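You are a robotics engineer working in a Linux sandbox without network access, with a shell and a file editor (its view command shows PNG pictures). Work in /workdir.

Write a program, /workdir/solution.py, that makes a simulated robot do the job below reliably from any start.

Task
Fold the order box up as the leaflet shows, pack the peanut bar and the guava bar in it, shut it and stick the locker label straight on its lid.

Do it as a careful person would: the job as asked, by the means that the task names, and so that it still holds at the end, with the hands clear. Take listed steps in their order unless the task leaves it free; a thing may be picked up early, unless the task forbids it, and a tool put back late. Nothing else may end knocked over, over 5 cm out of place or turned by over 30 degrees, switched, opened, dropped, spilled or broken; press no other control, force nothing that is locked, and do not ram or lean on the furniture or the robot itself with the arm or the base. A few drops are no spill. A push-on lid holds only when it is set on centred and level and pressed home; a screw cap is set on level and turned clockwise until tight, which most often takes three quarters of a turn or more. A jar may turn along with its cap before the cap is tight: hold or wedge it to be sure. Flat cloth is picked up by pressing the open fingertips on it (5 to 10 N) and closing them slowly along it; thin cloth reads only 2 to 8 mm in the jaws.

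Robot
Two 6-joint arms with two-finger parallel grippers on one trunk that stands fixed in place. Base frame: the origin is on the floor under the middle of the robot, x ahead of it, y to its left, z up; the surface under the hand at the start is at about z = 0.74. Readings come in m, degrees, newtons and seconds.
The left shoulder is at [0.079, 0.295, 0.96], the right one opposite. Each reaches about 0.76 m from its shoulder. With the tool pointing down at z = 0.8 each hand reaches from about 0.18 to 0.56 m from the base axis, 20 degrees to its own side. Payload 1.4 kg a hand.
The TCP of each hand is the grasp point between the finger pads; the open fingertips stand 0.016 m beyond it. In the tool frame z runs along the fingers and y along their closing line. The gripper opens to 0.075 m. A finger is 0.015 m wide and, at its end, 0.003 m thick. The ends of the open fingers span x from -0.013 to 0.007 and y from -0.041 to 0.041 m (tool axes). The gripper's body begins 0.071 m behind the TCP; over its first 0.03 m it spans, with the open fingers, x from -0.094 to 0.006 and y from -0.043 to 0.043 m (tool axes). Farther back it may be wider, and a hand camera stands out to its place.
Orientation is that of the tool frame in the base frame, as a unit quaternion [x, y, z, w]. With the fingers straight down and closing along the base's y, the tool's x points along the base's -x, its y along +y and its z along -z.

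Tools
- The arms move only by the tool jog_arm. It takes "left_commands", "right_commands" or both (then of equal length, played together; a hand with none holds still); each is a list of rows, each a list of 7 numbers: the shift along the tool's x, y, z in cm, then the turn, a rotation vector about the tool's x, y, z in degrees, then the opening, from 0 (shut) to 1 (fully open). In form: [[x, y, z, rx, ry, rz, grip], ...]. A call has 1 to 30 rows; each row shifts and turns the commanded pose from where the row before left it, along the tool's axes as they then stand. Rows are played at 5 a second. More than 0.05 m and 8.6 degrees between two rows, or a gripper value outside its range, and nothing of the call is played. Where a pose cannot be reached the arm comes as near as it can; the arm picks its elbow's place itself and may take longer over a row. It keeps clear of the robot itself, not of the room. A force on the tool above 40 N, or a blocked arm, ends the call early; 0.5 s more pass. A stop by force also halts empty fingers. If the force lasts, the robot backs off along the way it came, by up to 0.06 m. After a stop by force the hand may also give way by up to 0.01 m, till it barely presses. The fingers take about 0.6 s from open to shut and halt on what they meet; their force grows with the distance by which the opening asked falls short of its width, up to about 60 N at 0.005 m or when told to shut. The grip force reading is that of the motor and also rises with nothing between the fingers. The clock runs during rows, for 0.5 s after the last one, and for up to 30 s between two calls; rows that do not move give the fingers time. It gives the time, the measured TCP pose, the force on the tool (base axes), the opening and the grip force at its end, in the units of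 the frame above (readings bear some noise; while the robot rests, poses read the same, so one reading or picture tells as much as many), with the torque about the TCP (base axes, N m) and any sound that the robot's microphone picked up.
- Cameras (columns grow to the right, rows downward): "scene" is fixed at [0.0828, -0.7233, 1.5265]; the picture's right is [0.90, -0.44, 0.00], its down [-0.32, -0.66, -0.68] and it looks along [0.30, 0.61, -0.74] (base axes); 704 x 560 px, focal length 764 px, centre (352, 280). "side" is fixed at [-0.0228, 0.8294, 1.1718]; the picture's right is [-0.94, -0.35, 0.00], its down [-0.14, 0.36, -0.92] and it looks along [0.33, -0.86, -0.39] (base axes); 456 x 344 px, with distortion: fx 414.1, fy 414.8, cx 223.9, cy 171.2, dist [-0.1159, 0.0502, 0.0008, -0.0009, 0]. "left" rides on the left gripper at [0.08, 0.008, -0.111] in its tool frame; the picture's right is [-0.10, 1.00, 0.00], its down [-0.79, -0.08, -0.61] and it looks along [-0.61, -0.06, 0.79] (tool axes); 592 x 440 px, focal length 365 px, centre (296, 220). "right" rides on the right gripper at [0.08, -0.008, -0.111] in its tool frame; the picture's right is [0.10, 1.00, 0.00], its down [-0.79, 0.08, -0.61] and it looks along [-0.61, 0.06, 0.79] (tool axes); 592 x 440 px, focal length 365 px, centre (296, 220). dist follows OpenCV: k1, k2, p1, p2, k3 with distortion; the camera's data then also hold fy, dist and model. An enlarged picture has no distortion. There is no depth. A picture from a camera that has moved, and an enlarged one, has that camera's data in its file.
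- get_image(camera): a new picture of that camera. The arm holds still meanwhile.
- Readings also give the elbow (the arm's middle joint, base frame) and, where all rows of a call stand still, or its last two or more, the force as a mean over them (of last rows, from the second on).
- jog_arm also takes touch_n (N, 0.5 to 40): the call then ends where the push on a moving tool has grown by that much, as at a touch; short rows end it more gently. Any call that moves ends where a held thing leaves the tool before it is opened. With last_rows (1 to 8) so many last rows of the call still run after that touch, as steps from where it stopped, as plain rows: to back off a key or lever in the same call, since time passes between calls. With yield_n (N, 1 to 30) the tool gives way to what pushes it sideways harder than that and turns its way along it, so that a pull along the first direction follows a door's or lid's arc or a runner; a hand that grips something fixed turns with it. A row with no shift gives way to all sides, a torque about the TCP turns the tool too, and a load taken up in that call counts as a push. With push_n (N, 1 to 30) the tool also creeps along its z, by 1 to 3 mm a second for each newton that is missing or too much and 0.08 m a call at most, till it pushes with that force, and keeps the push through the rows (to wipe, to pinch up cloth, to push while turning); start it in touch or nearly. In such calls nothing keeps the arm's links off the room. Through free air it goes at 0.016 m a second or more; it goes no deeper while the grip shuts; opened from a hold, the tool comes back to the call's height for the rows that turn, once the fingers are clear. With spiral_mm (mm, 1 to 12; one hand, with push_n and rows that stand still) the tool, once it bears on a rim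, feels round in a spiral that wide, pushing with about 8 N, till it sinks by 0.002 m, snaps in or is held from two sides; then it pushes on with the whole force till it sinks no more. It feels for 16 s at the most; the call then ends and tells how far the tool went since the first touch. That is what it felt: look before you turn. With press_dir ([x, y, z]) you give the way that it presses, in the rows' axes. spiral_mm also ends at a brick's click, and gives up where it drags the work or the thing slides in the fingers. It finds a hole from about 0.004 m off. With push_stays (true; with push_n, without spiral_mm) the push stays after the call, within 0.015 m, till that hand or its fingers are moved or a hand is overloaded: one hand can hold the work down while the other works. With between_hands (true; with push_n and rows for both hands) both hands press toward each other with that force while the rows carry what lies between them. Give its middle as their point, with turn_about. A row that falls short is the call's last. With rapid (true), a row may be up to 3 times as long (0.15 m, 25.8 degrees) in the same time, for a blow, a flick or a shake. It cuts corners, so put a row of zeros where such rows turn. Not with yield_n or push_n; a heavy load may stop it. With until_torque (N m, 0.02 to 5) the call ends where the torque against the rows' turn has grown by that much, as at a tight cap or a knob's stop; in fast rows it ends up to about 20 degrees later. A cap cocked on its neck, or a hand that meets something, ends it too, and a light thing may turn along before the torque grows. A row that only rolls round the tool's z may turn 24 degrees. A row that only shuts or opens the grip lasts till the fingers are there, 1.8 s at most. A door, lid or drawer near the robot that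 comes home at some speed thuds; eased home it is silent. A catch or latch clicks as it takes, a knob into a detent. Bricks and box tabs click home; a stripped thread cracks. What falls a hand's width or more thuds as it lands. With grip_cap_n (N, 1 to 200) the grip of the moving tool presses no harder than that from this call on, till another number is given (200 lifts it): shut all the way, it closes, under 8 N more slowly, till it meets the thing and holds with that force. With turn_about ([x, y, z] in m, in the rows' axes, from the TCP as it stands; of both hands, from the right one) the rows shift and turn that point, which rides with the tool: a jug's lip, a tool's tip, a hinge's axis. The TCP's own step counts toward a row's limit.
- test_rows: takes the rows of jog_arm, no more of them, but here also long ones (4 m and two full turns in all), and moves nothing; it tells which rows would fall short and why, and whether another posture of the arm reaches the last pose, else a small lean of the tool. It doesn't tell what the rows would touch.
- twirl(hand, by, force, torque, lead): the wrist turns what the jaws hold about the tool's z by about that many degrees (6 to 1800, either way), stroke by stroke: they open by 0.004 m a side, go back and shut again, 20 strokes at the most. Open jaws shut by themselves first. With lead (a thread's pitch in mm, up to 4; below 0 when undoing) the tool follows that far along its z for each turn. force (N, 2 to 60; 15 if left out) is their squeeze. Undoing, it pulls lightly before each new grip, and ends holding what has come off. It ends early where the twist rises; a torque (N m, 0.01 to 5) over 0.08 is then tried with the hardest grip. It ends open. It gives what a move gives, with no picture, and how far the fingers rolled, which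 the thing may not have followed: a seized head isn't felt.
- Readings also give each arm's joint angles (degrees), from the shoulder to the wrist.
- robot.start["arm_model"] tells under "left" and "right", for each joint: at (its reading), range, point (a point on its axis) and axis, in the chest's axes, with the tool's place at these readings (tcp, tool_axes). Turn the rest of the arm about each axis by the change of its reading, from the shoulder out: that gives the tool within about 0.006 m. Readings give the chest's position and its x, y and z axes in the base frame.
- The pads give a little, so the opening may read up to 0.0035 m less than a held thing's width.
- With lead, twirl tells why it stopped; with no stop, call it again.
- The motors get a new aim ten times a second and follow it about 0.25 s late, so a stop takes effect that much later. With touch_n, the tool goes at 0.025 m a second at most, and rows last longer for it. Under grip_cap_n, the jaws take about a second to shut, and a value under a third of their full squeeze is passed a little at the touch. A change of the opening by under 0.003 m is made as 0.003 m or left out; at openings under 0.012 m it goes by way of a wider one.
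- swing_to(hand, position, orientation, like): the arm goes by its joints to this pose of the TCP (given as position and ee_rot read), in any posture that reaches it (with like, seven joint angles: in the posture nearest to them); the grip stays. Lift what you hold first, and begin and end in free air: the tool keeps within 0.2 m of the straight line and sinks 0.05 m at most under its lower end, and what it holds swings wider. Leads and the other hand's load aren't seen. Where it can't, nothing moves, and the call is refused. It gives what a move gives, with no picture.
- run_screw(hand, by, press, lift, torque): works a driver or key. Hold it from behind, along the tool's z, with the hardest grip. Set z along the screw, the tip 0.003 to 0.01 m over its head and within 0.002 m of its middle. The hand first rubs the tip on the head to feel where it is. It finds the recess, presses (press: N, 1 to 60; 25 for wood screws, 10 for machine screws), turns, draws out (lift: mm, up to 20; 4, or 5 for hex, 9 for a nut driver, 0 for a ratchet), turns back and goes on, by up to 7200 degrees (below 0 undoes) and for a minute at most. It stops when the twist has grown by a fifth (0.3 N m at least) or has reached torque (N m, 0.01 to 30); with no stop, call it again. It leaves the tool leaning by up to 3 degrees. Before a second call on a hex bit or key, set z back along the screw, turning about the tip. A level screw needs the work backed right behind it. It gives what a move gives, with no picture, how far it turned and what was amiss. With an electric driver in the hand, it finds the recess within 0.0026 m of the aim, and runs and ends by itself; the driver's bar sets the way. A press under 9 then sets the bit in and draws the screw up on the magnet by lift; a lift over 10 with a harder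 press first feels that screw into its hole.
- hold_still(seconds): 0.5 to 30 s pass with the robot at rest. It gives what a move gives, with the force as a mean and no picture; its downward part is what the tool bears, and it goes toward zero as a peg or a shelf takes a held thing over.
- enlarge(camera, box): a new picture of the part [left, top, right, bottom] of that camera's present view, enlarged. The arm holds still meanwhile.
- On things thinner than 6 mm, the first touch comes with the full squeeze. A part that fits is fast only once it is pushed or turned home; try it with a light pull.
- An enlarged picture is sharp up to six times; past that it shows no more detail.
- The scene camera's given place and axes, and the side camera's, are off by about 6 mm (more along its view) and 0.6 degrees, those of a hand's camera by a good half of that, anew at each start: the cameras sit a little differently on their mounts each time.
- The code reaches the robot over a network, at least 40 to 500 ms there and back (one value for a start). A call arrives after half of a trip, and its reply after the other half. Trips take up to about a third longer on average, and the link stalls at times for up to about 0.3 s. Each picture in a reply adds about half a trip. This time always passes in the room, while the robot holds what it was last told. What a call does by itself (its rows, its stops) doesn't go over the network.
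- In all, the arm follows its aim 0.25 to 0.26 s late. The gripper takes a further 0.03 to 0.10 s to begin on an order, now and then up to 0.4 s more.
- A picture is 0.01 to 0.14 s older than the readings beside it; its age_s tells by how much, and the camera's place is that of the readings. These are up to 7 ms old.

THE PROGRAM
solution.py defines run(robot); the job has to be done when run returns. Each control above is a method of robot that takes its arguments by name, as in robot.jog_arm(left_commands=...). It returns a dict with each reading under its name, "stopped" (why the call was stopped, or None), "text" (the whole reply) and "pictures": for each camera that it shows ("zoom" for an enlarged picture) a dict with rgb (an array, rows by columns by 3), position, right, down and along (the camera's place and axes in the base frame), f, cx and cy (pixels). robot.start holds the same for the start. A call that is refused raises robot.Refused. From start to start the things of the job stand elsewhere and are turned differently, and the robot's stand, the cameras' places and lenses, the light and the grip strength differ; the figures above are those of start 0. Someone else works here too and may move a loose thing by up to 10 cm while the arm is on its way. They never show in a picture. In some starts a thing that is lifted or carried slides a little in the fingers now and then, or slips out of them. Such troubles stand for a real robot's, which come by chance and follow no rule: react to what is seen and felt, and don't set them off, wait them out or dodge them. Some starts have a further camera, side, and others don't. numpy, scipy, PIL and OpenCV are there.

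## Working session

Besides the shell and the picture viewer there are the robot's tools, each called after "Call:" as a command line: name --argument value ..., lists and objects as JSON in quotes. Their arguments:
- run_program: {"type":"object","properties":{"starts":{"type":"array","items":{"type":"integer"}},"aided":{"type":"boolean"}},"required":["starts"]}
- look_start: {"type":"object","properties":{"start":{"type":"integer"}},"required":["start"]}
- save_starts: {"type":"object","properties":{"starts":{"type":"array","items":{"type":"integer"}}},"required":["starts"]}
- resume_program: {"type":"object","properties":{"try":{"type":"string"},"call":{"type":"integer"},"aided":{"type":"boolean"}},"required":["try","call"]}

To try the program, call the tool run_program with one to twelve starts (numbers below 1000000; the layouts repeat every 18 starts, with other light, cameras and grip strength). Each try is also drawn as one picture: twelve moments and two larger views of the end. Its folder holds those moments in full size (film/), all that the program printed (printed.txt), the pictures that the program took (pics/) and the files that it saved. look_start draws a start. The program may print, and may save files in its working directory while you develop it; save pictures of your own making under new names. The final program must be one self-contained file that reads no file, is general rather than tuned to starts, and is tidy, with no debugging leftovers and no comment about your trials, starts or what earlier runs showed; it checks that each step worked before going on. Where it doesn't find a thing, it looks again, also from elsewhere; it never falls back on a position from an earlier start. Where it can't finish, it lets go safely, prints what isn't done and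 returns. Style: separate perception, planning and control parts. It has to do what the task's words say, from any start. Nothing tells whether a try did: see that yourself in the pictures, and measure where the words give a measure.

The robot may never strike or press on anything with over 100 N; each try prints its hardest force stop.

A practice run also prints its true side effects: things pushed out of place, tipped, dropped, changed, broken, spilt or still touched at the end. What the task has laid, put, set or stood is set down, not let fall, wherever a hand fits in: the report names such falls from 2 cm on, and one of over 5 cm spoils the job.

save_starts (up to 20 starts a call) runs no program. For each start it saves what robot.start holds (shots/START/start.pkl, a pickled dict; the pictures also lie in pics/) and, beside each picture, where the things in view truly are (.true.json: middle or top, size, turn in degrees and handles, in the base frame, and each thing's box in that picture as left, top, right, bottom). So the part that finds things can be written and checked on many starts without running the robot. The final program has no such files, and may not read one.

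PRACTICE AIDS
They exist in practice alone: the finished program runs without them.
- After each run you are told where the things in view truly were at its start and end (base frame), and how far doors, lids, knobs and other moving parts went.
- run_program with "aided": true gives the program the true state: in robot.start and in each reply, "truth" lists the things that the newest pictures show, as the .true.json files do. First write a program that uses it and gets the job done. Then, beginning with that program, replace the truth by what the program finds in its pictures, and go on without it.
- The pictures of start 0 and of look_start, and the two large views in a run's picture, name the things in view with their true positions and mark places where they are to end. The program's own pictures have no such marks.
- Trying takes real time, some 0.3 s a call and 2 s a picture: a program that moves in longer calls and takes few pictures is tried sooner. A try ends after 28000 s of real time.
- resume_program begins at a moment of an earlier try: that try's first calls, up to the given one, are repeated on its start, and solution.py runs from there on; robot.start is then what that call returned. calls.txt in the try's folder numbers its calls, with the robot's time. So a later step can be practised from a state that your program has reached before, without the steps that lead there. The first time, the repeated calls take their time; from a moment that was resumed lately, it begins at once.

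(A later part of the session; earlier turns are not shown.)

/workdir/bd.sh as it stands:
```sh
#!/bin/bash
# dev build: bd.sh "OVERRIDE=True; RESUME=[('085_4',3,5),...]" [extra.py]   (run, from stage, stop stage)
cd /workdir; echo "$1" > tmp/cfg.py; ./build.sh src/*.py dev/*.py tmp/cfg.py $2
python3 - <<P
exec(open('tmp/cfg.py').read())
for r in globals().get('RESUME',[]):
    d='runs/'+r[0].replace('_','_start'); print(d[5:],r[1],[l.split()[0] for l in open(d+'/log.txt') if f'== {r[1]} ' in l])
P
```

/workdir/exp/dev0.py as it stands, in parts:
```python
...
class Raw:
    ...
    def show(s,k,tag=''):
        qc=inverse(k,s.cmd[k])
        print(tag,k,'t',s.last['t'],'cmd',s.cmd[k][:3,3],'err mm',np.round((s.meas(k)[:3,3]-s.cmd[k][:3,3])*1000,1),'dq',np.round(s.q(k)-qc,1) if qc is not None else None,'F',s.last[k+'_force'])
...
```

```bash
cd /workdir && python3 sm.py 104 16 16 | cut -c1-330; grep "^16 " runs/104_start94/trace.txt | cut -c1-230 | head -24; ls runs/104_start94 | head; ls runs/104_start94/pics 2>/dev/null | wc -l
```

```text
S90: **12@396 the box can't be held there; **15@589 the guava bar slipped out of the fingers; [16]; #639 tuck_folds R c0.6; regain right 8,2,5; box 387,31,-0.0 tuck=59; DONE; FINAL label 1,2,57 yaw 3 tilt 2 lw=96; 1417s real 2027 cpu 109 pics 439
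S91: [16]; #592 tuck_folds R c0.6; lid=-1 tuck=59; box 380,107,-1.2; **19@769 SABOTAGE; **20@841 a move fell short; **20@874 a move fell short; **20@907 a move fell short; **20@907 EXC FellShort('a move fell short') [('attempt', 2497), ('lay_label', 2806), ('bring_label', 2791), ('held_strip', 2392), ('travel', 2110), ('_travel'
S93: **15@650 the guava bar isn't in the fingers; [16]; #702 tuck_folds R c0.3; box 377,78,-0.8 front=90? tuck=61; **19@859 SABOTAGE; **19@895 the tuck flap isn't bent far enough; DONE; FINAL label 4,-1,57 yaw -0 tilt 3 lw=96; 1715s real 2410 cpu 110 pics 510
S94: [16]; #605 tuck_folds L c0.3; front=87?; box 415,28,-11.3 lid=21? tuck=17; #626 tuck_folds R c1.9 lid:-1@9; front=90; box 452,18,-10.8; BOXTO 384,30,0.0; #648 box_returns L c0.7 tuck:2@0; box 384,31,-1.8 front=87?; #662 tuck_folds L c2.8 lid:-4@9; front=89; box 416,31,-5.9 lid=25?; **16@681 EXC; 1363s real 1788 cpu 104 pics
S96: [16]; #591 tuck_folds R c0.2; tuck=52?; #611 tuck_folds L c0.1; front=89(!97); front=92? lid=-2? tuck=72?; DONE; FINAL label -0,-2,57 yaw 0 tilt 3 lw=97; 1297s real 1901 cpu 98 pics 370
S97: [16]; #700 tuck_folds L c0.3; front=87?; box 382,37,-1.4 tuck=54?; #721 tuck_folds L c0.1; front=90; front=87? tuck=69?; **19@872 the lid doesn't come down; DONE; FINAL label -2,-1,57 yaw -3 tilt 2 lw=94 rw=96; 1455s real 2153 cpu 124 pics 521
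S101: [16]; #590 tuck_folds R c0.6; box 390,90,3.5 E-4.6,-0.5,-0.6 front=86? tuck=54(!64); DONE; FINAL label -0,-3,57 yaw 0 tilt 2 lw=94; 1337s real 1887 cpu 89 pics 365
S102: **1@95 the finger slipped off the front edge; [16]; #628 tuck_folds L c0.4; back=89; tuck=50?; #645 tuck_folds L c0.1; lid=-3? tuck=72?; DONE; FINAL label -2,-0,57 yaw -1 tilt 2 lw=94 rw=95; 1355s real 1920 cpu 103 pics 378
S103: [16]; #659 tuck_folds L c0.4 margin8; box 382,32,-0.3 front=90? tuck=64?; DONE; FINAL label -1,-1,57 yaw 1 tilt 2 lw=93 rw=97; 1450s real 2034 cpu 102 pics 439
S104: [16]; #604 tuck_folds L c0.3; front=92?; box 378,34,0.4 tuck=37; #624 tuck_folds L c0.1; front=89; front=92? tuck=70; DONE; FINAL label -1,-1,57 yaw -2 tilt 3 lw=96 rw=95; 1520s real 2149 cpu 87 pics 437
S105: [16]; #633 tuck_folds L c0.2; box 381,29,1.4; box 385,35,-2.3 front=87? lid=-4? tuck=29; #653 tuck_folds L c0.1; front=89; box 383,35,-1.9 lid=-1? tuck=70; **19@794 SABOTAGE; **19@832 the tuck flap isn't bent far enough; **19@868 the tuck flap isn't bent far enough; **19@868 EXC; 1282s real 1858 cpu 101 pics 450
S106: **1@136 a move fell short; **1@159 a move fell short; **1@170 the box can't be held there; **1@170 EXC; 257s real 383 cpu 62 pics 88
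16 609 r8 |L 54,1,206 e-2,1,-0 p0,0,0 f-0,0,-0 F0,2,3 o40
16 610 r2 |L 55,-1,205 e-1,-1,-1 p0,0,0 f-0,-0,-0 F-7,4,-3 o40
16 611 r23 |L 22,11,118 e-8,12,-26 p2,-0,-6 f1,0,-3 F-2,-0,-4 o32 || lid=43 tuck=18 B32.3,-3.0,-9.2
16 613 dwell |L 22,12,117 e-8,12,-27 p2,-0,-6 f1,0,-2 F-2,-1,-4 o32 || lid=43 tuck=18 B32.3,-3.0,-9.2
16 615 r20 |L -11,23,200 e0,-2,-0 p0,0,0 f-1,1,-0 F5,-3,-3 o20 || lid=23 tuck=18 B31.7,-2.9,-8.7
16 630 r8 |R -7,-1,187 e-0,-1,-4 p0,0,0 f-0,0,1 F-5,-6,-1 o40
16 631 r2 |R -5,1,196 e2,1,5 p0,0,0 f1,-0,-1 F1,5,-2 o40
16 632 r2 |R -5,-0,190 e2,-0,-1 p0,0,0 f-0,0,1 F-2,-2,0 o40
16 633 r24 |R 28,-7,124 e-2,-7,-19 p2,-0,-6 f-0,-0,-2 F0,-1,-3 o32 || lid=41 tuck=21 B37.8,-10.4,0.5
16 635 dwell |R 27,-7,122 e-3,-7,-21 p2,-0,-6 f0,-0,-1 F-2,-1,-3 o32 || lid=41 tuck=21 B37.8,-10.4,0.5
16 637 r21 |R -17,-13,202 e0,-0,1 p0,0,0 f1,0,0 F4,6,-3 o20 || lid=25 tuck=20 B37.9,-10.6,0.4
16 652 r8 |L -60,-38,37 e-2,1,-1 p0,0,0 f-0,-0,0 F1,-1,2 o34
16 653 r2 |L -60,-38,37 e-2,-0,-1 p0,0,0 f-0,0,0 F-6,5,2 o34
16 654 r4 |L -58,-39,37 e-1,-1,-1 p0,0,0 f-0,0,0 F-5,5,1 o3
16 655 r10 |L -56,-38,38 e1,-0,0 p0,0,0 f-0,0,0 F7,-7,-2 o3
16 656 r4 |L -57,-38,39 e1,-1,1 p0,0,0 f-0,0,-0 F7,-8,-3 o34
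16 657 r1 |L -57,-38,39 e1,-1,1 p0,0,0 f-0,0,-0 F6,-7,-2 o34
16 658 r7 |L -59,-38,88 e1,-0,0 p0,0,0 f-0,-0,-0 F0,2,-4 o34
16 666 r8 |L -14,21,183 e-4,1,-6 p0,0,0 f-1,0,1 F-2,1,2 o40
16 667 r2 |L -10,17,189 e0,-3,1 p0,0,0 f-0,0,0 F-4,3,-2 o40
16 668 r2 |L -10,18,189 e0,-2,0 p0,0,0 f0,0,-0 F-0,0,-2 o40
16 669 r25 |L 22,28,122 e-7,8,-21 p2,-0,-6 f0,0,-2 F-2,-0,-3 o32 || lid=42 tuck=20 B31.4,0.1,-4.1
16 671 dwell |L 21,28,120 e-8,9,-23 p2,-0,-6 f0,0,-2 F-2,0,-3 o32 || lid=42 tuck=20 B31.4,0.1,-4.1
16 673 r20 |L -17,32,201 e0,-1,0 p0,0,0 f-2,1,-1 F5,-4,-3 o20 || lid=25 tuck=19 B31.3,0.1,-4.1
calls.txt
ck_0.pkl
ck_1.pkl
ck_10.pkl
ck_11.pkl
ck_12.pkl
ck_13.pkl
ck_14.pkl
ck_15.pkl
ck_16.pkl
638
```

```bash
cd /workdir && cat src/f0_poses.py; sed -n 1,140p src/f1_moves.py
```

```text
DOWN = np.diag([-1.0, 1.0, -1.0])


def hand(heading, lean=(0.0, 0.0)):
    """A hand's orientation: its body lies toward the heading from its fingers, and its wrist
    leans by so many degrees toward x and y."""
    return rotvec(np.radians([-lean[1], lean[0], 0.0])) @ rot(Z, heading) @ DOWN


def leans(*sizes, count=8):
    return [size * np.array([cos(a), sin(a)]) for size in sizes for a in np.arange(count if size else 1) * 360 / count]


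def standing(R, point, opening=0.0):
    """The tip pose above a point at which the lowest corner of the fingers is at its height."""
    return pose(R, point + Z * (max(-0.006 * R[2, 0], 0.006 * R[2, 0]) + (opening / 2 + 0.003) * abs(R[2, 1])))
class Hinge:
    """A crease as it stands in the room. Angle 0 is in line with the parent panel."""

    def __init__(self, world, name, **moved):
        panel = PANELS[name]
        frame = world.frames(**moved).get(panel.parent, world.box)
        self.name, self.pivot = name, apply(frame, panel.pivot)
        self.axis, self.outward, self.up = (frame[:3, :3] @ d for d in (panel.axis, panel.outward, Z))
        self.moment = world.crease_strength * np.ptp(panel.outline @ panel.axis)

    def ray(self, angle):
        return cos(angle) * self.outward + sin(angle) * self.up

    def point(self, along, radius, angle, above=0.0):
        return self.pivot + (along * self.axis + radius * self.ray(angle) + above * self.ray(angle + 90)) * MM

    def resistance(self, angle, radius):
        """The force with which the crease is bent on, at this angle and radius."""
        return self.moment / (radius * MM) * self.ray(angle + 90)


def astride(hinge, angle, flip, slant=0.0):
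    """A hand that points down a panel at this angle with a finger on either face, leaning by
    the slant along the crease. Flip tells which finger is on the upper face."""
    y, z = flip * hinge.ray(angle + 90), -cos(slant) * hinge.ray(angle) - sin(slant) * hinge.axis
    return np.column_stack([np.cross(y, z), y, z])


def drawn_back(tip, by):
    return tip @ pose(p=(0.0, 0.0, -by))


@dataclass
class OuterFinger:
    """An open hand over a panel's free edge that works it with the pad of its outer finger.
    The tilt is the hand's lean away from the crease; lengths are in mm."""
    hinge: Hinge
    width: float
    along: float
    flip: int
    slant: float = 0.0

    def step(self, point, tilt, opening, **more):
        R = astride(self.hinge, 90 - tilt, self.flip, self.slant)
        return Step(shifted(standing(R, point), self.flip * R[:, 1] * opening * MM / 2), opening * MM, **more)

    def bite(self, angle, press=7.0):
        """The fingertip comes down beside the flat panel, bears against its cut edge and
        carries that up until the crease has given; it then lets the panel down again."""
        hinge = self.hinge

        def at(beyond, lifted=0.0, above=-2.0, **more):
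            return self.step(hinge.point(self.along, self.width + beyond, lifted, above), 7, 55, **more)

        def carrying(lifted, effort, force=press):
            push = effort * hinge.resistance(lifted, self.width) - force * hinge.ray(lifted)
            return at(-1, lifted, push=push, angles={hinge.name: lifted}, pace=0.007)

        return [at(8, above=30), at(8, above=8, exact=True), at(7, push=-2.5 * Z, pace=0.003),
                at(0, push=-1.5 * Z - 9 * hinge.outward), at(-1, push=-1.5 * Z - 9 * hinge.outward),
                at(-1, push=-1.5 * Z - press * hinge.outward),
                *(carrying(a, min(1.2, a / 12)) for a in span(3, angle, 11)),
                carrying(angle / 2, 0.3, press / 2), carrying(angle / 3, 0, 0), at(10, angle / 3, check=True)]

    def under(self, angle, tilt, overlap, opening, effort=1.0, press=0.0, clear=0.0, **more):
        """The finger behind the panel at this angle, reaching past its edge by the overlap."""
        hinge, radius = self.hinge, self.width
        if angle < 90 - tilt:
            point = hinge.point(self.along, radius, angle, -1.5) - overlap * MM * hinge.ray(90 - tilt)
        else:
            radius -= overlap
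            point = hinge.point(self.along, radius, angle, -1.5)
        push = effort * hinge.resistance(angle, radius) - press * hinge.ray(angle)
        return self.step(point + clear * MM * hinge.outward, tilt, opening, push=push, angles={hinge.name: angle}, **more)


def press_holds(world, spots, force=18.0):
    """Ways to press the box down at any of the spots (box frame, mm). A spot that also has a
    direction is pressed with open fingers that stand apart that way."""
    moves, tipped = [], world.angles["bottom"]
    for spot in spots:
        level = {"bottom": 0.0, "back": world.angles["back"] + tipped} if tipped > 4 and spot[0] < 56 else {}
        if len(spot) == 3:
            opening, hands = 0.0, [hand(*way) for way in product(range(-150, 180, 30), leans(0, 20, 35, 48))]
        else:
            opening, hands = 0.06, [world.box[:3, :3] @ rot(Z, spot[3] + turn) @ hand(0, (lean, 0))
                                    for turn, lean in product((90, -90), range(-40, 41, 10))]
        for R in hands:
            tip = standing(R, apply(world.box, np.array(spot[:3]) * MM), opening)
            steps = [Step(shifted(tip, 0.04 * Z), opening), Step(shifted(tip, 0.004 * Z), opening),
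                     Step(tip, opening, pace=0.003), Step(tip, opening, -force * Z, level)]
            moves += [Move(side, steps, 1.3 * (1 - R[2, 2] ** 2), spot) for side in SIDES]
    return moves


def pinch_hold(world, side, R, spot, force, panels, cost, note):
    """A hold on an upright wall, which is pinched at this spot (box frame, mm) and pushed down."""
    tip = pose(world.box[:3, :3] @ R, apply(world.box, np.array(spot) * MM))
    steps = [Step(shifted(tip, 0.052 * Z), 0.036), Step(tip, 0.036, exact=True), Step(tip, squeeze=force), Step(tip, push=-12 * Z)]
    return Move(side, steps, cost, note, panels)


def front_holds(world, side):
    return [pinch_hold(world, side, hand(-SIGN[side] * 90, (0, SIGN[side] * out)), (-56.5, SIGN[side] * 38, 33), 25.0,
                       ["front"], abs(out - 38) / 16, out) for out in (38, 30, 46)]


def side_holds(world, side):
    return [pinch_hold(world, side, hand(0, (-back, 0)), (along, SIGN[side] * 89.8, 30), 16.0,
                       side_panels(side), abs(back - 25) / 25, (along, back)) for along, back in product((-20, -5, 10), (15, 25, 35, 45))]


def carried(world, name, grip, states, pace=0.008):
    """The steps of a hand that pinches a panel while the creases go through these states."""
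    held = inv(world.frames(**grip.angles)[name]) @ grip.tip
    return [Step(world.frames(**state)[name] @ held, 0.0, angles=state, pace=pace) for state in states]


def first_folds(world, goal):
    """Ways to break both wall creases while the back wall is held down: the bottom is tipped up
    by the front wall's edge, then the front wall is pinched and bent as the bottom goes down.
    Without the hold, the hand then takes the box to the goal."""
    hinge, moves = Hinge(world, "bottom"), []
    for side, along, flip in product(SIDES, (-70, -50, -30, 30, 50, 70), (1, -1)):
        finger = OuterFinger(hinge, 171.8, along, flip)
        if -0.015 < hinge.point(along, finger.width, 0)[0] - world.table_edge < 0.022:
            continue
        steps = finger.bite(34)
        steps += [finger.under(7, 10, 18, 55, 0, clear=10), finger.under(7, 10, 18, 55, 0, 3),
                  finger.under(20, 14, 18, 55, 0.5, 3), finger.under(35, 22, 20, 50, 1, 2),
                  finger.under(55, 35, 26, 30), finger.under(55, 35, 26, 3), finger.under(55, 35, 26, 0)]
        states = [{"bottom": tipped, "front": bent}
                  for tipped, bent in ((55, 0), (68, 0), (55, 15), (35, 45), (15, 75), (15, 85), (25, 65), (35, 50))]
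        folds = carried(world, "front", steps[-2], states)
        folds[1].dwell = folds[5].dwell = 5.0
        folds[-1].check = True
        held = inv(world.frames(**states[-1])["front"]) @ folds[-1].tip
        tipped, level = {"bottom": 15.0, "front": 50.0, "back": 15.0}, {"bottom": 0.0, "front": 62.0, "back": 30.0}
        steps += folds
        for share, state in ((0.1, tipped), (0.5, {**level, "bottom": 4.0}), (1.0, level)):
```

```bash
cd /workdir && for s in 90 91 93 96 97 101 102 103 104 105; do echo S$s; grep "^16 " runs/104_start$s/trace.txt | grep -v "r8\|r2 \|dwell" | cut -c1-150 ; done; sed -n '611,613p' runs/104_start94/calls.txt | cut -c1-200; ls runs/104_start94/pics | tail -32 | tr '\n' ' '; cat off.py | head -60
```

```text
S90
16 648 r24 |R 33,-1,142 e2,-1,-3 p2,0,-6 f-1,-2,-3 F-2,1,1 o32 || lid=-2 tuck=125
16 652 r21 |R -2,-33,198 e-0,2,-0 p0,0,0 f-2,-2,1 F4,4,-4 o20 || lid=-2 tuck=59 B0.9,-3.0,-0.7
S91
16 599 r23 |R 39,1,154 e7,0,9 p2,-0,-6 f-0,-1,-4 F-1,1,1 o33 || lid=-2 tuck=96
16 603 r21 |R -1,-35,199 e0,1,1 p0,0,0 f-1,-1,0 F4,5,-4 o20 || lid=-1 tuck=59
S93
16 711 r23 |R 37,-42,154 e7,-2,10 p2,-0,-6 f1,1,-6 F-2,-0,2 o32 || lid=-1 tuck=98
16 715 r21 |R -9,-66,199 e1,-1,-1 p0,0,0 f-2,-1,0 F5,4,-4 o20 || lid=-0 tuck=61
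S96
16 599 r23 |R 38,-40,158 e7,0,14 p2,0,-6 f1,0,-6 F-2,0,2 o32 || lid=-1 tuck=84
16 603 r20 |R -8,-64,201 e2,1,1 p0,0,0 f-2,-1,0 F4,5,-3 o20 || lid=1 tuck=52
16 616 r16 |L 29,-2,139 e-2,-2,-5 p2,0,-6 f1,1,-4 F-1,-0,-1 o33 || lid=-2 tuck=122
16 620 r20 |L -14,11,203 e1,-2,1 p0,0,0 f-2,1,1 F4,-3,-2 o20 || lid=-1 tuck=72
S97
16 707 r23 |L 32,-0,146 e2,-0,3 p2,0,-6 f1,0,-5 F-2,-1,-0 o33 || lid=-2 tuck=111
16 711 r20 |L -10,24,202 e1,-1,2 p0,0,0 f-1,1,0 F5,-3,-2 o20 || lid=-1 tuck=68
16 727 r15 |L 31,-1,141 e-1,-1,-3 p2,-0,-6 f2,1,-4 F-2,-1,-1 o32 || lid=-2 tuck=120
16 731 r20 |L -15,12,204 e-1,-0,2 p0,0,0 f2,-0,-1 F4,-3,-3 o20 || lid=-1 tuck=68
S101
16 598 r23 |R 34,1,145 e1,1,1 p2,0,-6 f0,-2,-4 F-3,1,0 o33 || lid=-2 tuck=114
16 602 r20 |R 1,-34,200 e1,1,1 p0,0,0 f-1,-0,0 F5,5,-3 o20 || lid=-1 tuck=67
S102
16 633 r23 |L 37,-1,155 e5,-1,11 p2,-0,-6 f1,0,-5 F-2,-2,2 o33 || lid=-1 tuck=94
16 637 r21 |L -9,24,200 e-0,-1,-1 p0,0,0 f-1,1,0 F5,-3,-3 o20 || lid=1 tuck=56
16 650 r17 |L 27,-2,140 e-3,-2,-3 p2,-0,-6 f3,0,-5 F-3,-1,-2 o32 || lid=-2 tuck=122
16 654 r21 |L -17,11,200 e-1,-2,-1 p0,0,0 f1,0,-0 F4,-4,-3 o20 || lid=-1 tuck=73
S103
16 665 r23 |L 34,17,151 e3,-3,7 p2,0,-6 f1,0,-5 F-2,-2,0 o33 || lid=-2 tuck=105
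16 669 r20 |L -9,42,203 e-0,-3,3 p0,0,0 f0,0,-0 F4,-4,-3 o20 || lid=-1 tuck=64 B-2.2,-1.3,-1.2
S104
16 610 r23 |L 40,1,161 e7,1,17 p2,0,-6 f2,-1,-7 F-2,0,1 o32 || lid=-2 tuck=75 B-4.0,0.7,-0.2
16 614 r21 |L -8,25,202 e0,0,1 p0,0,0 f0,0,-1 F4,-4,-3 o20 || lid=1 tuck=43 B-4.1,0.3,-0.4
16 631 r19 |L 29,1,143 e-0,1,-0 p2,0,-6 f2,0,-5 F-2,-1,-0 o33 || lid=-2 tuck=118
16 635 r21 |L -18,13,203 e-1,0,2 p0,0,0 f2,-0,-0 F3,-5,-3 o20 || lid=-1 tuck=70
S105
16 639 r23 |L 37,-1,154 e6,-0,10 p2,0,-6 f0,0,-5 F-0,0,1 o33 || lid=5 tuck=61
16 643 r20 |L -9,24,200 e1,-1,-1 p0,0,0 f-2,1,0 F4,-4,-3 o20 || lid=1 tuck=37
16 660 r20 |L 30,-1,143 e1,-1,0 p2,-0,-6 f1,-0,-5 F-2,1,-1 o32 || lid=-2 tuck=116
16 664 r21 |L -17,11,200 e0,-2,-0 p0,0,0 f-1,0,0 F4,-3,-3 o20 || lid=-1 tuck=70
611 1239.7 s jog_arm
612 1240.0 s enlarge
613 1244.1 s hold_still
704_zoom.json 704_zoom.png 705_zoom.json 705_zoom.png 714_zoom.json 714_zoom.png 715_zoom.json 715_zoom.png 716_zoom.json 716_zoom.png 718_zoom.json 718_zoom.png 719_zoom.json 719_zoom.png 725_zoom.json 725_zoom.png 727_zoom.json 727_zoom.png 729_zoom.json 729_zoom.png 731_zoom.json 731_zoom.png 732_zoom.json 732_zoom.png 733_zoom.json 733_zoom.png 734_zoom.json 734_zoom.png 735_zoom.json 735_zoom.png 736_zoom.json 736_zoom.png # offline: python3 off.py script.py  (runs script inside the namespace of the current sources)
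import sys,os,types,glob; src=open(sys.argv[1]).read() if len(sys.argv)>1 and sys.argv[1]!='-' else sys.stdin.read(); os.chdir('/workdir/tmp'); sys.path.insert(0,'/workdir')
m=types.ModuleType('sol'); sys.modules['sol']=m; G=m.__dict__
for f in sorted(glob.glob('/workdir/src/*.py'))+sorted(glob.glob('/workdir/dev/*.py')): exec(compile(open(f).read(),f,'exec'),G)
G['DRY']=True; G['ROBOT']=object(); G['ARGS']=sys.argv[2:]; exec(src,G)
```

```bash
cd /workdir && python3 sm.py 104 19 19 105 93 97 91 | cut -c1-900; for s in 105 97; do echo S$s; grep "^19 " runs/104_start$s/trace.txt | grep "||" | cut -c1-200 ; done; cat dev/d_tests.py
```

```text
S91: [19]; BOXTO 384,105,0.0; #727 box_returns L c0.0; box 383,105,-0.5; #742 lid_shuts L 25 c0.7 front:4@9; lid=4 tuck=129; back=91 lid=74; **19@769 SABOTAGE; box 396,118,-8.3 lid=39 tuck=76; BOXTO 384,105,0.0; #780 lid_shuts R 25 c1.2 front:4@7; box 404,115,-7.0 back=90 lid=53 tuck=114; box 421,118,-6.1 lid=73 tuck=103(!115); box 432,119,-5.1 back=91 lid=91 tuck=88(!107) rw=91?; **20@841 a move fell short; **20@874 a move fell short; **20@907 a move fell short; **20@907 EXC FellShort('a move fell short') [('attempt', 2497), ('lay_label', 2806), ('bring_label', 2791), ('held_strip', 2392), ('travel', 2110), ('_travel', 2123), ('follow', 1986), ('_play', 2018)]; FINAL label 87,-235,-2 yaw -9 tilt 180 lw=95 rw=95; 1448s real 2023 cpu 102 pics 409
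S93: **15@650 the guava bar isn't in the fingers; [19]; BOXTO 380,80,30.0; #812 box_returns L c0.0; box 381,81,28.8 front=88?; #829 lid_shuts L 25 c0.4 front:5@9; front=90 lid=4 tuck=130; box 381,78,28.9 back=91 lid=78 tuck=124(!130); **19@859 SABOTAGE; box 390,90,21.4 front=88? lid=46 tuck=78; BOXTO 380,80,30.0; #868 lid_shuts L 35 c1.3; front=89; front=90(!81) lid=81 tuck=75; lid=75; **19@895 the tuck flap isn't bent far enough; box 387,91,22.8 lid=50; BOXTO 380,80,30.0; #904 lid_shuts R 25 c1.4; box 397,95,22.9 back=90 lid=63 tuck=113; box 412,102,24.3 front=91(!82) lid=73 tuck=102(!110); box 421,107,24.4 back=91 lid=91(!85) tuck=88(!78); DONE; FINAL label 4,-1,57 yaw -0 tilt 3 lw=96; 1715s real 2410 cpu 110 pics 510
S97: [19]; #828 lid_shuts L 25 c0.3; lid=3 tuck=124; box 369,34,-0.2 front=90 back=91 lid=48 tuck=142; box 360,34,2.0 tuck=143(!152); box 348,33,4.0 lid=52 tuck=143(!164); **19@872 the lid doesn't come down; box 331,63,-4.3 front=88? back=89? lid=23 tuck=69; BOXTO 384,30,0.0; #885 lid_shuts R 25 c0.6; front=90; lid=31 tuck=130; box 338,65,-3.7 back=91 lid=77 tuck=124; box 347,65,-3.1 front=88? lid=86? tuck=107?; DONE; FINAL label -2,-1,57 yaw -3 tilt 2 lw=94 rw=96; 1455s real 2153 cpu 124 pics 521
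S105: [19]; #762 lid_shuts L 25 c0.4; lid=3 tuck=126; box 374,35,-0.5 back=91 lid=72 tuck=136; **19@794 SABOTAGE; lid=37? tuck=80; BOXTO 384,30,0.0; #803 lid_shuts R 25 c1.4 front:3@7; lid=44; box 376,33,-1.0 front=90(!83) lid=80; lid=66; **19@832 the tuck flap isn't bent far enough; box 373,32,-2.3 front=87? lid=49?; BOXTO 384,30,0.0; #841 lid_shuts R 35 c1.7 front:4@6; front=90; lid=82 tuck=70; front=90(!98); **19@868 the tuck flap isn't bent far enough; **19@868 EXC; 1282s real 1858 cpu 101 pics 450
S105
19 767 r6 |L 56,27,193 e-2,-1,-1 p0,0,0 f0,-0,0 F10,-3,2 o53 || lid=-1 tuck=70
19 769 r2 |L 57,26,194 e-1,-2,-0 p0,0,0 f-0,0,0 F9,-4,2 o53 || lid=-1 tuck=70
19 771 r2 |L 57,27,193 e-1,-1,-0 p0,0,0 f0,0,0 F-0,-0,-0 o53 || lid=-1 tuck=70
19 773 r5 |L 45,29,167 e-7,1,-4 p0,-0,-2 f1,0,-1 F8,-2,3 o47 || lid=2 tuck=96
19 775 r3 |L 42,29,156 e-5,1,-3 p1,-0,-4 f1,-0,-3 F8,-2,4 o33 || lid=2 tuck=117
19 777 r2 |L 42,27,152 e-3,-0,2 p0,-0,-3 f1,-1,-4 F7,-3,4 o29 || lid=3 tuck=126
19 783 r6 |L 29,28,145 e8,-0,7 p0,0,-2 f0,-1,-4 F8,-0,5 o29 || lid=8 tuck=128
19 785 r6 |L 13,26,128 e13,-3,10 p0,0,-1 f-1,-2,-5 F6,0,4 o36 || lid=18 tuck=131
19 787 r6 |L -7,24,103 e7,-5,7 p0,-0,-1 f0,-2,-5 F5,0,4 o35 || lid=40 tuck=138 B-4.3,-0.7,0.3
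19 789 r6 |L -24,23,71 e-1,-5,0 p0,-0,-1 f0,-0,-3 F-1,1,7 o35 || lid=72 tuck=136 B-4.9,-0.4,0.7
19 814 r6 |L -20,89,60 e-1,-2,-2 p0,0,-14 f-0,2,-12 F1,2,16 o60 |R -7,-30,144 e1,-2,-0 p0,0,0 f0,0,-0 F0,-0,3 o69 || lid=80 tuck=77
19 816 r2 |R -8,-30,142 e0,-2,-2 p0,0,0 f-0,-0,1 F2,0,1 o69 || lid=80 tuck=77
19 818 r6 |L -21,88,60 e-2,-2,-2 p-1,0,-14 f-1,2,-12 F-2,3,17 o60 |R -2,-31,117 e10,-3,-1 p2,-0,-1 f1,1,-1 F7,4,-0 o60 || lid=80 tuck=77
19 820 r2 |L -21,88,60 e-2,-2,-2 p-2,0,-14 f-2,2,-12 F0,2,18 o60 |R -3,-29,108 e8,-1,-3 p3,-0,-2 f0,-0,0 F0,-1,3 o47 || lid=80 tuck=77
19 822 r2 |L -21,88,60 e-2,-2,-2 p-1,0,-14 f-2,2,-12 F-1,2,18 o60 |R 3,-27,104 e9,1,0 p3,-0,-2 f-0,-0,-0 F-7,-4,0 o44 || lid=80 tuck=77
19 824 r2 |L -20,88,60 e-1,-2,-2 p0,0,-14 f-0,2,-12 F-1,3,17 o60 |R -8,-33,98 e-3,-5,-6 p0,0,-1 f-0,0,1 F7,4,-2 o44 || lid=80 tuck=77
19 852 r6 |L -22,87,62 e-4,-3,-1 p0,0,-14 f-0,2,-13 F-1,2,17 o59 |R -22,-28,130 e-0,-0,-0 p0,0,0 f0,0,-0 F-1,0,4 o73 || lid=82 tuck=70
19 854 r6 |L -23,87,61 e-5,-3,-1 p-1,0,-14 f-1,2,-13 F-1,3,20 o59 |R -14,-33,103 e10,-5,2 p2,-0,-1 f1,1,-1 F1,-1,4 o62 || lid=82 tuck=70
19 856 r2 |L -24,87,61 e-6,-2,-1 p-2,0,-14 f-2,2,-13 F-1,3,18 o59 |R -11,-30,96 e10,-2,2 p4,-0,-1 f1,0,-1 F-0,0,4 o50 || lid=82 tuck=70
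19 858 r2 |L -24,87,61 e-6,-2,-1 p-2,0,-14 f-2,2,-13 F-4,2,19 o60 |R -7,-29,90 e7,-1,2 p3,-0,-1 f1,1,-1 F-6,-4,1 o44 || lid=82 tuck=70
19 860 r3 |L -22,87,62 e-4,-3,-1 p0,0,-14 f-0,2,-13 F-3,2,18 o59 |R -15,-33,85 e-2,-5,-3 p0,0,-1 f0,1,-1 F-3,-2,1 o44 || lid=82 tuck=70
S97
19 833 r6 |L 56,31,197 e-1,3,3 p0,0,0 f1,-1,-1 F9,-3,2 o53 || lid=-1 tuck=68
19 835 r2 |L 59,29,196 e2,1,2 p0,0,0 f0,-1,-1 F8,-2,2 o53 || lid=-1 tuck=68
19 837 r2 |L 57,28,194 e-0,0,-0 p0,0,0 f0,-0,-1 F4,-0,2 o53 || lid=-1 tuck=68
19 839 r5 |L 48,32,172 e-3,4,0 p0,-0,-2 f1,-1,-3 F8,-3,4 o47 || lid=1 tuck=90
19 841 r3 |L 44,32,158 e-2,4,-0 p1,-0,-4 f1,-1,-5 F8,-2,4 o34 || lid=1 tuck=114
19 843 r2 |L 42,32,153 e-2,4,4 p0,-0,-3 f2,-2,-6 F7,-2,6 o29 || lid=3 tuck=124
19 849 r6 |L 29,30,146 e8,2,8 p0,0,-2 f1,-2,-6 F6,0,5 o30 || lid=8 tuck=127
19 851 r6 |L 13,24,127 e13,-4,10 p0,0,-1 f-0,-2,-7 F4,0,4 o36 || lid=17 tuck=133 B-2.3,-3.1,-0.1
19 853 r6 |L -1,22,109 e14,-7,13 p0,-0,-1 f1,-2,-8 F6,-0,4 o37 || lid=24 tuck=140 B-11.1,-4.0,0.4
19 855 r6 |L -13,21,84 e10,-7,14 p0,-0,-1 f2,-2,-7 F0,3,9 o37 || lid=48 tuck=142 B-11.2,-4.0,0.7
19 861 r3 |L -11,25,83 e12,-3,12 p0,-0,-1 f1,-1,-6 F5,-1,1 o37 || lid=49 tuck=143 B-8.5,-0.2,1.9
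19 867 r3 |L -14,24,81 e9,-4,11 p0,0,-1 f0,-1,-7 F7,-2,1 o37 || lid=51 tuck=143 B-10.3,-1.7,1.5
19 896 r6 |L -21,92,59 e-3,3,-3 p0,0,-14 f0,-1,-14 F1,2,13 o60 |R 13,-28,174 e-0,-0,-1 p0,0,0 f-0,-0,0 F2,-1,4 o58 || lid=23 tuck=69
19 898 r6 |L -21,92,59 e-3,3,-4 p-1,0,-14 f-1,-0,-13 F0,2,15 o60 |R 10,-31,144 e2,-3,-5 p1,-0,-2 f1,0,-1 F-0,-0,5 o52 || lid=27 tuck=97
19 900 r3 |L -22,92,59 e-4,3,-4 p-1,0,-14 f-1,0,-13 F0,2,16 o60 |R 7,-32,132 e-1,-3,-4 p2,-0,-3 f2,0,-2 F-1,1,4 o39 || lid=30 tuck=117
19 902 r2 |L -22,92,59 e-4,3,-4 p-1,0,-14 f-1,0,-13 F-0,2,15 o60 |R 6,-30,123 e-4,-2,-4 p2,-0,-3 f2,0,-2 F-3,1,5 o36 || lid=33 tuck=128
19 904 r2 |L -21,92,59 e-3,3,-4 p0,0,-14 f0,0,-13 F0,2,14 o60 |R 7,-30,123 e-4,-1,-3 p0,0,-1 f0,-0,-0 F-6,-3,-2 o36 || lid=33 tuck=128
19 913 r4 |R -1,-29,116 e0,-1,6 p0,-0,-1 f0,1,-4 F5,4,4 o40 || lid=37 tuck=126
19 915 r5 |R -16,-29,94 e-2,-1,3 p0,-0,-1 f2,2,-5 F3,4,2 o38 || lid=56 tuck=126 B3.0,0.3,-0.1
19 917 r5 |R -21,-26,68 e-0,2,-1 p0,-0,-1 f1,0,-1 F-1,-0,6 o38 || lid=77 tuck=124 B5.8,1.5,-0.3
19 923 r12 |R -28,-27,60 e14,0,-1 p0,0,-10 f-2,0,-8 F2,0,14 o64 || lid=91 tuck=89 B10.1,-0.8,0.4
19 925 dwell |R -28,-27,60 e14,-0,-1 p0,0,-10 f-2,0,-8 F2,1,13 o64 || lid=91 tuck=89 B10.1,-0.8,0.4
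19 927 r13 |R -37,-28,114 e4,-1,1 p0,0,0 f-0,0,-1 F1,-1,-6 o64 || lid=91 tuck=88 B10.1,-0.8,0.4
NOSIDE=None; SABOTAGE=None
def start_key(): return int(round(ROBOT.start['left_position'][0]*1e4)) if not hasattr(V,'key') else V.key
@patch(Eyes,'__init__')
def _(old,s,h):
    old(s,h); V.key=start_key()
    if NOSIDE and NOSIDE(V.key): s.fixed.pop('side',None); log('NOSIDE')
@patch(Hands,'lead')
def _(old,s,side,steps):
    if SABOTAGE and V.stage==19 and SABOTAGE(V.key) and not s.planner.setbacks and any(x.dwell>5 for x in steps): raise Failure('SABOTAGE')
    return old(s,side,steps)
```

```bash
cd /workdir && ls runs/104_start97/pics | awk -F_ '{print $1}' | uniq | awk '$1>850 && $1<935' | tr '\n' ' '; grep -n "def show" -A12 dev/*.py | cut -c1-220; grep -n "TRACE" dev/*.py | cut -c1-260; cat tr.sh
```

```text
852 854 856 858 860 862 864 866 868 870 878 879 880 881 883 884 885 887 889 891 893 895 897 898 899 900 901 903 905 907 909 910 911 912 913 915 916 917 918 919 921 922 923 924 925 931 932 933 934 dev/c_replay.py:27:def show(*spec,n=None,W=None):
dev/c_replay.py-28-    vs=[pic(r,k) for r,ks in zip(spec[::2],spec[1::2]) for k in ks]; montage([overlay(v) for v in vs],[v.tag for v in vs],n,W); return vs
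dev/c_replay.py-29-def ck(run,n):
dev/c_replay.py-30-    global JOB,V
dev/c_replay.py-31-    JOB,V=Uk(open('/workdir/runs/%s/ck_%d.pkl'%(run.replace('_','_start'),n),'rb')).load(); return JOB
dev/c_replay.py-32-def conv(W,A,stage=9): return W if isinstance(W,dict) else {n:(A[n]-20,A[n]+10) if stage<4 and n in EARS else (-10,165) for n in W}
dev/b_harness.py:1:ROBOT=None; RESUME=None; OVERRIDE=False; STOP=None; DEVTRIES=None; WATCH={}; TRACE={}
dev/b_harness.py:36:    names=TRACE.get(V.stage)
./bd.sh "TRIES=3; TRACE={4:'lbe back',5:'lfe front',12:'lo lt li',13:'ro rt ri',16:'tuck lid',17:'lw lid',18:'rw lid',19:'lid tuck'}; $1"
```

```bash
cd /workdir && sed -n 1,200p src/d_plan.py
```

```text
# ==============================================================================================
# PLANNING: the room that arms and things take up, and the choice among ways to make a move
# ==============================================================================================

def chain_of_balls(a, b, count):
    return np.linspace(a, b, count) / 1000


FINGER_BALLS = np.vstack([chain_of_balls((3, 1.5, 12, 3), (0, 3, -10, 6), 3),
                          chain_of_balls((-3, 1.5, 12, 3), (-17, 3, -11, 6), 3),
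                          chain_of_balls((-2, 5, -22, 8), (-7, 12, -52, 13), 3),
                          chain_of_balls((-22, 5, -23, 8), (-42, 10, -52, 13), 3),
                          chain_of_balls((-25, 12, -54, 13), (-80, 8, -62, 12), 3)])
HAND_BALLS = np.vstack([chain_of_balls((x, -30, -77, 17), (x, 30, -77, 17), 3) for x in (-80, -44, -9)]
                       + [chain_of_balls((-44, 0, -105, 32), (-44, 0, -180, 32), 4),
                          chain_of_balls((-80, 0, -100, 15), (-80, 0, -100, 15), 1),
                          chain_of_balls((0, 0, -122, 9), (65, 0, -122, 9), 5)])
CAMERA_BALL = np.array([0.088, 0.009, -0.122, 0.019])
LINK_BALLS = {3: np.vstack([chain_of_balls((74, 0, 58, 34), (74, 0, 76, 34), 2),
                            chain_of_balls((7, 0, 0, 50), (52, 0, 70, 32), 3)]),
              2: chain_of_balls((58, 0, 59, 36), (247, 0, 64, 46), 6),
              1: chain_of_balls((0, 0, 140, 45), (-10, 0, 305, 80), 4)}
FINGERS = 2 * len(FINGER_BALLS)  # the first balls of an arm cover its fingers,
FINGER_ENDS = 12  # and the first of those the fingers' ends
HAND = FINGERS + len(HAND_BALLS) + 1


def arm_balls(chain, q, opening):
    """The middles and radii of balls that cover an arm, for any number of postures."""
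    frames = chain.frames(q)
    mirror = np.tile([[1, 1, 1, 1], [1, -1, 1, 1]], (len(FINGER_BALLS), 1))
    hand = np.vstack([np.repeat(FINGER_BALLS, 2, axis=0) * mirror, HAND_BALLS, CAMERA_BALL * [1, SIGN[chain.side], 1, 1]])
    spread = np.zeros((HAND, 3))
    spread[:FINGERS, 1] = mirror[:, 1] / 2
    middles = [apply(frames[-1] @ TIP_TO_TCP, hand[:, :3] + np.asarray(opening)[..., None, None] * spread)]
    middles += [apply(frames[link], balls[:, :3]) for link, balls in LINK_BALLS.items()]
    radii = np.concatenate([hand[:, 3]] + [balls[:, 3] for balls in LINK_BALLS.values()])
    return np.concatenate(middles, axis=-2).astype(np.float32), radii.astype(np.float32)


def ball_gaps(a, b):
    """For each posture in a, the least room between its balls and any of those in b."""
    here, there = a[0].reshape(-1, 3), b[0].reshape(-1, 3)
    squares = (here ** 2).sum(1)[:, None] + (there ** 2).sum(1) - 2 * here @ there.T
    room = (np.sqrt(np.abs(squares)) - np.resize(b[1], len(there))).min(axis=1)
    return (room.reshape(a[0].shape[:-1]) - a[1]).min(axis=-1)


SHELF = Block(pose(p=(SHELF_FRONT - 0.12, 0.0, SHELF_TOP - 0.1)), np.array([0.12, 0.49, 0.1]), 0.03, 6.0)
SHOULDERS = {side: Block(pose(p=ARM_BASE[side] + [0.01, 0, -0.01]), np.array([0.05, 0.05, 0.06]), 0.03, 6.0)
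             for side in SIDES}
ARM_BERTH = 0.035
TOO_CRAMPED = 20.0  # the cost from which on a move isn't made
LEAST_ROOM = 0.008  # nearer to itself than this, the robot cuts a move short


def panel_block(name, frame):
    outline = PANELS[name].outline
    low, high = outline.min(axis=0), outline.max(axis=0)
    if name.endswith("wing"):
        low = low + [0.015, 0, 0]
    weight = {"ear": 0.7, "tuck": 1.0, "wing": 4.0}.get(name.split()[-1], 1.5)
    return Block(frame @ pose(p=(low + high) / 2), (high - low) / 2 + [0, 0, CARD / 2], 0.012, weight)


def crowding(room, berth):
    return np.maximum(0, 1 - room / berth) ** 2


@dataclass
class Step:
    """A waypoint of the fingertips."""
    tip: np.ndarray
    opening: float = 0.0
    push: np.ndarray = field(default_factory=lambda: np.zeros(3))  # the force that they exert there
    angles: dict = field(default_factory=dict)  # the creases that have moved by then
    pace: float = 0.008  # the way covered in one row
    exact: bool = False  # whether the arm is trimmed onto this step before it goes on
    dwell: float = 0.0  # the seconds for which it then waits, so that a crease sets
    tracked: bool = False  # whether what the load takes from this step is made up in the next
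    squeeze: float = 0.0  # if given, the fingers take their opening at rest, and from then on grip no harder than this
    check: bool = False  # whether the move goes on from here only once the outcome has been checked
    box: np.ndarray = None  # where the box is by then, if it is taken along


@dataclass
class Move:
    side: str
    steps: list
    cost: float = 0.0
    note: object = None
    pinches: list = None  # the panels between the fingers of a hand that holds the box


def moved(steps, by):
    return [replace(step, tip=by @ step.tip, push=by[:3, :3] @ step.push) for step in steps]


class Planner:
    def __init__(self, world, arms):
        self.world, self.arms = world, arms
        self.random = np.random.default_rng(0)
        self.setbacks = []  # the side and note of each move that has failed at the present stage

    def obstacles(self, step):
        world = self.world
        blocks = dict(world.blocks(), shelf=SHELF)
        if world.box is not None:
            frames = panel_frames({**world.angles, **step.angles}, world.box if step.box is None else step.box)
            blocks.update({name: panel_block(name, frame) for name, frame in frames.items()})
        return blocks

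    def gaps(self, balls, step, touched):
        """The room that each posture leaves to each obstacle at a step. Fingers may meet the touched ones,
        and their ends may come close to whatever lies flat."""
        gaps = {"table": (balls[0][..., FINGER_ENDS:, 2] - balls[1][FINGER_ENDS:]).min(axis=-1) - TABLE}
        blocks = {"table": Block(np.eye(4), np.zeros(3), 0.012)}
        for name, block in self.obstacles(step).items():
            flat = block.frame[2, 3] + np.abs(block.frame[2, :3]) @ block.half < TABLE + 0.006
            if not flat:
                blocks[name] = block
                gaps[name] = block.gaps(balls)[..., FINGER_ENDS if touched is None else FINGERS * (name in touched):].min(axis=-1)
        return gaps, blocks

    def as_read(self, side, q, pushes=None):
        """The joint angles that the robot reads in true postures, or that it is asked for to push there."""
        lead = 0.0 if pushes is None else np.einsum("...i,...ij", pushes, AS_BUILT[side].give(q))
        return q - self.arms[side].model.offsets + lead

    def own_room(self, side, q, openings, pushes=None):
        """The room between each posture and the robot's stand, as the robot itself reckons it."""
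        balls = arm_balls(AS_BUILT[side], self.as_read(side, q, pushes), openings)
        return np.minimum(SHELF.gaps(balls).min(axis=-1), SHOULDERS[side].gaps(balls)[..., :HAND].min(axis=-1))

    def costs(self, side, tips, openings, pushes, steps, touched):
        """How cramped each row of tip poses is, apart from the other arm; and its joint angles."""
        chain = self.arms[side].chain
        q = chain.inverse(tips)
        margin = np.minimum(joint_margin(self.as_read(side, q)), joint_margin(self.as_read(side, q, pushes)) + 3).min(axis=1)
        leaps = np.nan_to_num(np.abs(np.diff(q, axis=1)))[:, [not step.check for step in steps[:q.shape[1] - 1]]]
        steady = leaps.max(axis=(1, 2), initial=0) < 120
        able = np.flatnonzero((margin > 0) & steady)
        costs = np.full(len(tips), np.inf)
        if len(able):
            openings = np.broadcast_to(openings, q.shape[:2])[able]
            middles, radii = arm_balls(chain, q[able], openings)
            worst = {}
            for i, step in enumerate(steps):
                gaps, blocks = self.gaps((middles[:, min(i, middles.shape[1] - 1)], radii), step, touched)
                for name, block in blocks.items():
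                    worst[name] = np.maximum(worst.get(name, 0), block.weight * crowding(gaps[name], block.berth))
            own = self.own_room(side, q[able], openings, pushes[able]).min(axis=1)
            total = sum(worst.values()) + 1.5 * crowding(margin[able], 12.0) + 6 * crowding(own, 0.025)
            costs[able] = np.where(own > LEAST_ROOM, total, np.inf)
        return costs, q

    def ranked(self, moves, touched):
        """The moves that can be made, cheapest first, each with its joint angles."""
        found = []
        for side in SIDES:
            own = [move for move in moves if move.side == side]
            if own:
                tips = np.array([[step.tip for step in move.steps] for move in own])
                openings = np.array([[step.opening for step in move.steps] for move in own])
                pushes = np.array([[step.push for step in move.steps] for move in own])
                costs, q = self.costs(side, tips, openings, pushes, own[0].steps, touched)
                costs += [self.setbacks.count((side, move.note)) for move in own]
                found += [(replace(m, cost=m.cost + c), j) for m, c, j in zip(own, costs, q) if np.isfinite(c)]
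        if not found:
            raise Failure("no arm reaches there")
        return sorted(found, key=lambda entry: entry[0].cost)

    def between_arms(self, side, q, openings, other_q, other_openings, pushes=None, other_pushes=None, berth=ARM_BERTH):
        """The cost of each posture of one arm beside all the given postures of the other."""
        other = OTHER[side]
        true = ball_gaps(arm_balls(self.arms[side].chain, q, openings),
                         arm_balls(self.arms[other].chain, other_q, other_openings))
        read = ball_gaps(arm_balls(AS_BUILT[side], self.as_read(side, q), openings),
                         arm_balls(AS_BUILT[other], self.as_read(other, other_q), other_openings))
        if pushes is not None:
            read = np.minimum(read, ball_gaps(arm_balls(AS_BUILT[side], self.as_read(side, q, pushes), openings),
                                              arm_balls(AS_BUILT[other], self.as_read(other, other_q, other_pushes), other_openings)))
        return 6 * crowding(np.minimum(true, read), berth) + 20 * (read < LEAST_ROOM)

    def best(self, moves, touched, limit=TOO_CRAMPED):
        move = self.ranked(moves, touched)[0][0]
        if move.cost > limit:
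            raise Failure("there is no room for the hand")
        return move

    def least_cost(self, moves, touched):
        try:
            return self.ranked(moves, touched)[0][0].cost
        except Failure:
            return np.inf

    def best_beside(self, moves, touched, other, berth=ARM_BERTH):
        """The best move that keeps clear of the other hand's."""
        other_q = self.arms[other.side].chain.inverse(np.array([step.tip for step in other.steps]))
```

```bash
cd /workdir && sed -n 200,275p src/d_plan.py; python3 off.py <<E
show('104_97',(852,854,856,862,868,870),n=3,W=520)
E
```

```text
        def cost(entry):
            (move, q), pair = entry, (entry[0], other)
            openings, pushes = ([np.array([getattr(step, part) for step in m.steps]) for m in pair] for part in ("opening", "push"))
            return move.cost + self.between_arms(move.side, q, openings[0], other_q, openings[1], *pushes, berth).max()

        return min(self.ranked(moves, touched)[:45], key=cost)[0]

    def best_with_hold(self, moves, touched, holds):
        """The best move together with a way for the other hand to hold the box down meanwhile."""
        ranked, best = self.ranked(moves, touched), None
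        for side in SIDES:
            own = [entry for entry in ranked if entry[0].side == side][:25]
            options = [hold for hold in holds if hold.side != side]
            if not own or not options or own[0][0].cost > ranked[0][0].cost + 3:
                continue
            states = options[0].steps[-1:] + [step for step in own[0][0].steps if step.angles and step.box is None]
            tips = np.array([hold.steps[-1].tip for hold in options])
            spans = np.array([hold.steps[-1].opening for hold in options])
            pushes = np.array([[hold.steps[-1].push] for hold in options])
            costs, q = self.costs(OTHER[side], tips[:, None], spans[:, None], pushes, states, options[0].pinches)
            costs += [hold.cost for hold in options]
            fair = np.argsort(costs)[:min(150, np.isfinite(costs).sum())]
            for move, joints in own:
                if not len(fair) or (best and move.cost + costs[fair[0]] >= best[0]):
                    break
                twist = np.max([np.abs(np.cross(s.tip[:3, 3] - tips[fair, :3, 3], s.push)[:, 2]) for s in move.steps], 0)
                total = move.cost + costs[fair] + (twist / (0.35 + 3 * spans[fair])) ** 4 + self.between_arms(
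                    OTHER[side], q[fair, 0], spans[fair], joints, np.array([step.opening for step in move.steps]),
                    options[0].steps[-1].push, np.array([step.push for step in move.steps]))
                if best is None or total.min() < best[0]:
                    best = (total.min(), move, options[fair[total.argmin()]])
        if best is None or best[0] > TOO_CRAMPED:
            raise Failure("the box can't be held there")
        return replace(best[1], cost=best[0]), best[2]

    def way(self, side, goal, opening, load=None):
        """Tip poses that lead through free air from where the arm is aimed to the goal."""
        arm, other = self.arms[side], self.arms[OTHER[side]]
        ends = arm.chain.inverse(np.array([arm.aim, goal]))
        if np.isnan(ends).any():
            raise Failure("out of the arm's reach")
        s = np.linspace(0, 1, 25)[:, None]
        bends = np.hstack([6.75 * s * (1 - s) ** 2, 6.75 * s ** 2 * (1 - s)])
        straight = arm.chain.forward(ends[0] + s * (ends[1] - ends[0]))
        length = np.linalg.norm(np.diff(straight[:, :3, 3], axis=0), axis=1).sum()
        best, reach = (np.inf, np.zeros((2, 3)), None), min(0.06, 0.01 + length / 3)
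        detours = np.array([[Z * a, Z * b] for a, b in ((0, 0), (1, 1), (2, 0.3), (0.3, 2), (2, 2))]) * reach * 0.6
        for tolerated in [0.4] * 4 + [2.0] * 8:
            q = arm.chain.inverse(shifted(straight, bends @ detours))
            for detour, path in zip(detours, q):
                cost = 4 * np.linalg.norm(detour, axis=1).sum()
                if cost < best[0] and joint_margin(self.as_read(side, path[2:-2])).min() > -2:
                    cost += self._way_cost(side, path[1:-1], opening, other, load)
                    best = min(best, (cost, detour, path), key=lambda entry: entry[0])
            if best[0] - 4 * np.linalg.norm(best[1], axis=1).sum() < tolerated:
                break
            detours = best[1] + reach * self.random.normal(size=(14, 2, 3)) * 0.7
        if best[2] is None:
            raise Failure("no free way for the arm")
        return best[2], best[0]

    def _way_cost(self, side, path, opening, other, load):
        chain = self.arms[side].chain
        balls = arm_balls(chain, path, opening)
        if load is not None:
            balls = (np.concatenate([balls[0], apply(chain.forward(path), load[:, :3])], axis=1),
                     np.concatenate([balls[1], load[:, 3]]))
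        gaps, blocks = self.gaps(balls, Step(None), ())
        gaps["table"] = balls[0][..., 2].min(axis=-1) - TABLE - 0.012
        costs = sum(2 * block.weight * crowding(gaps[name], block.berth + 0.006) for name, block in blocks.items())
        costs += 10 * crowding(self.own_room(side, path, opening), 0.03)
        return (costs + self.between_arms(side, path, opening, other.true_joints, other.opening)).sum() / 2
```

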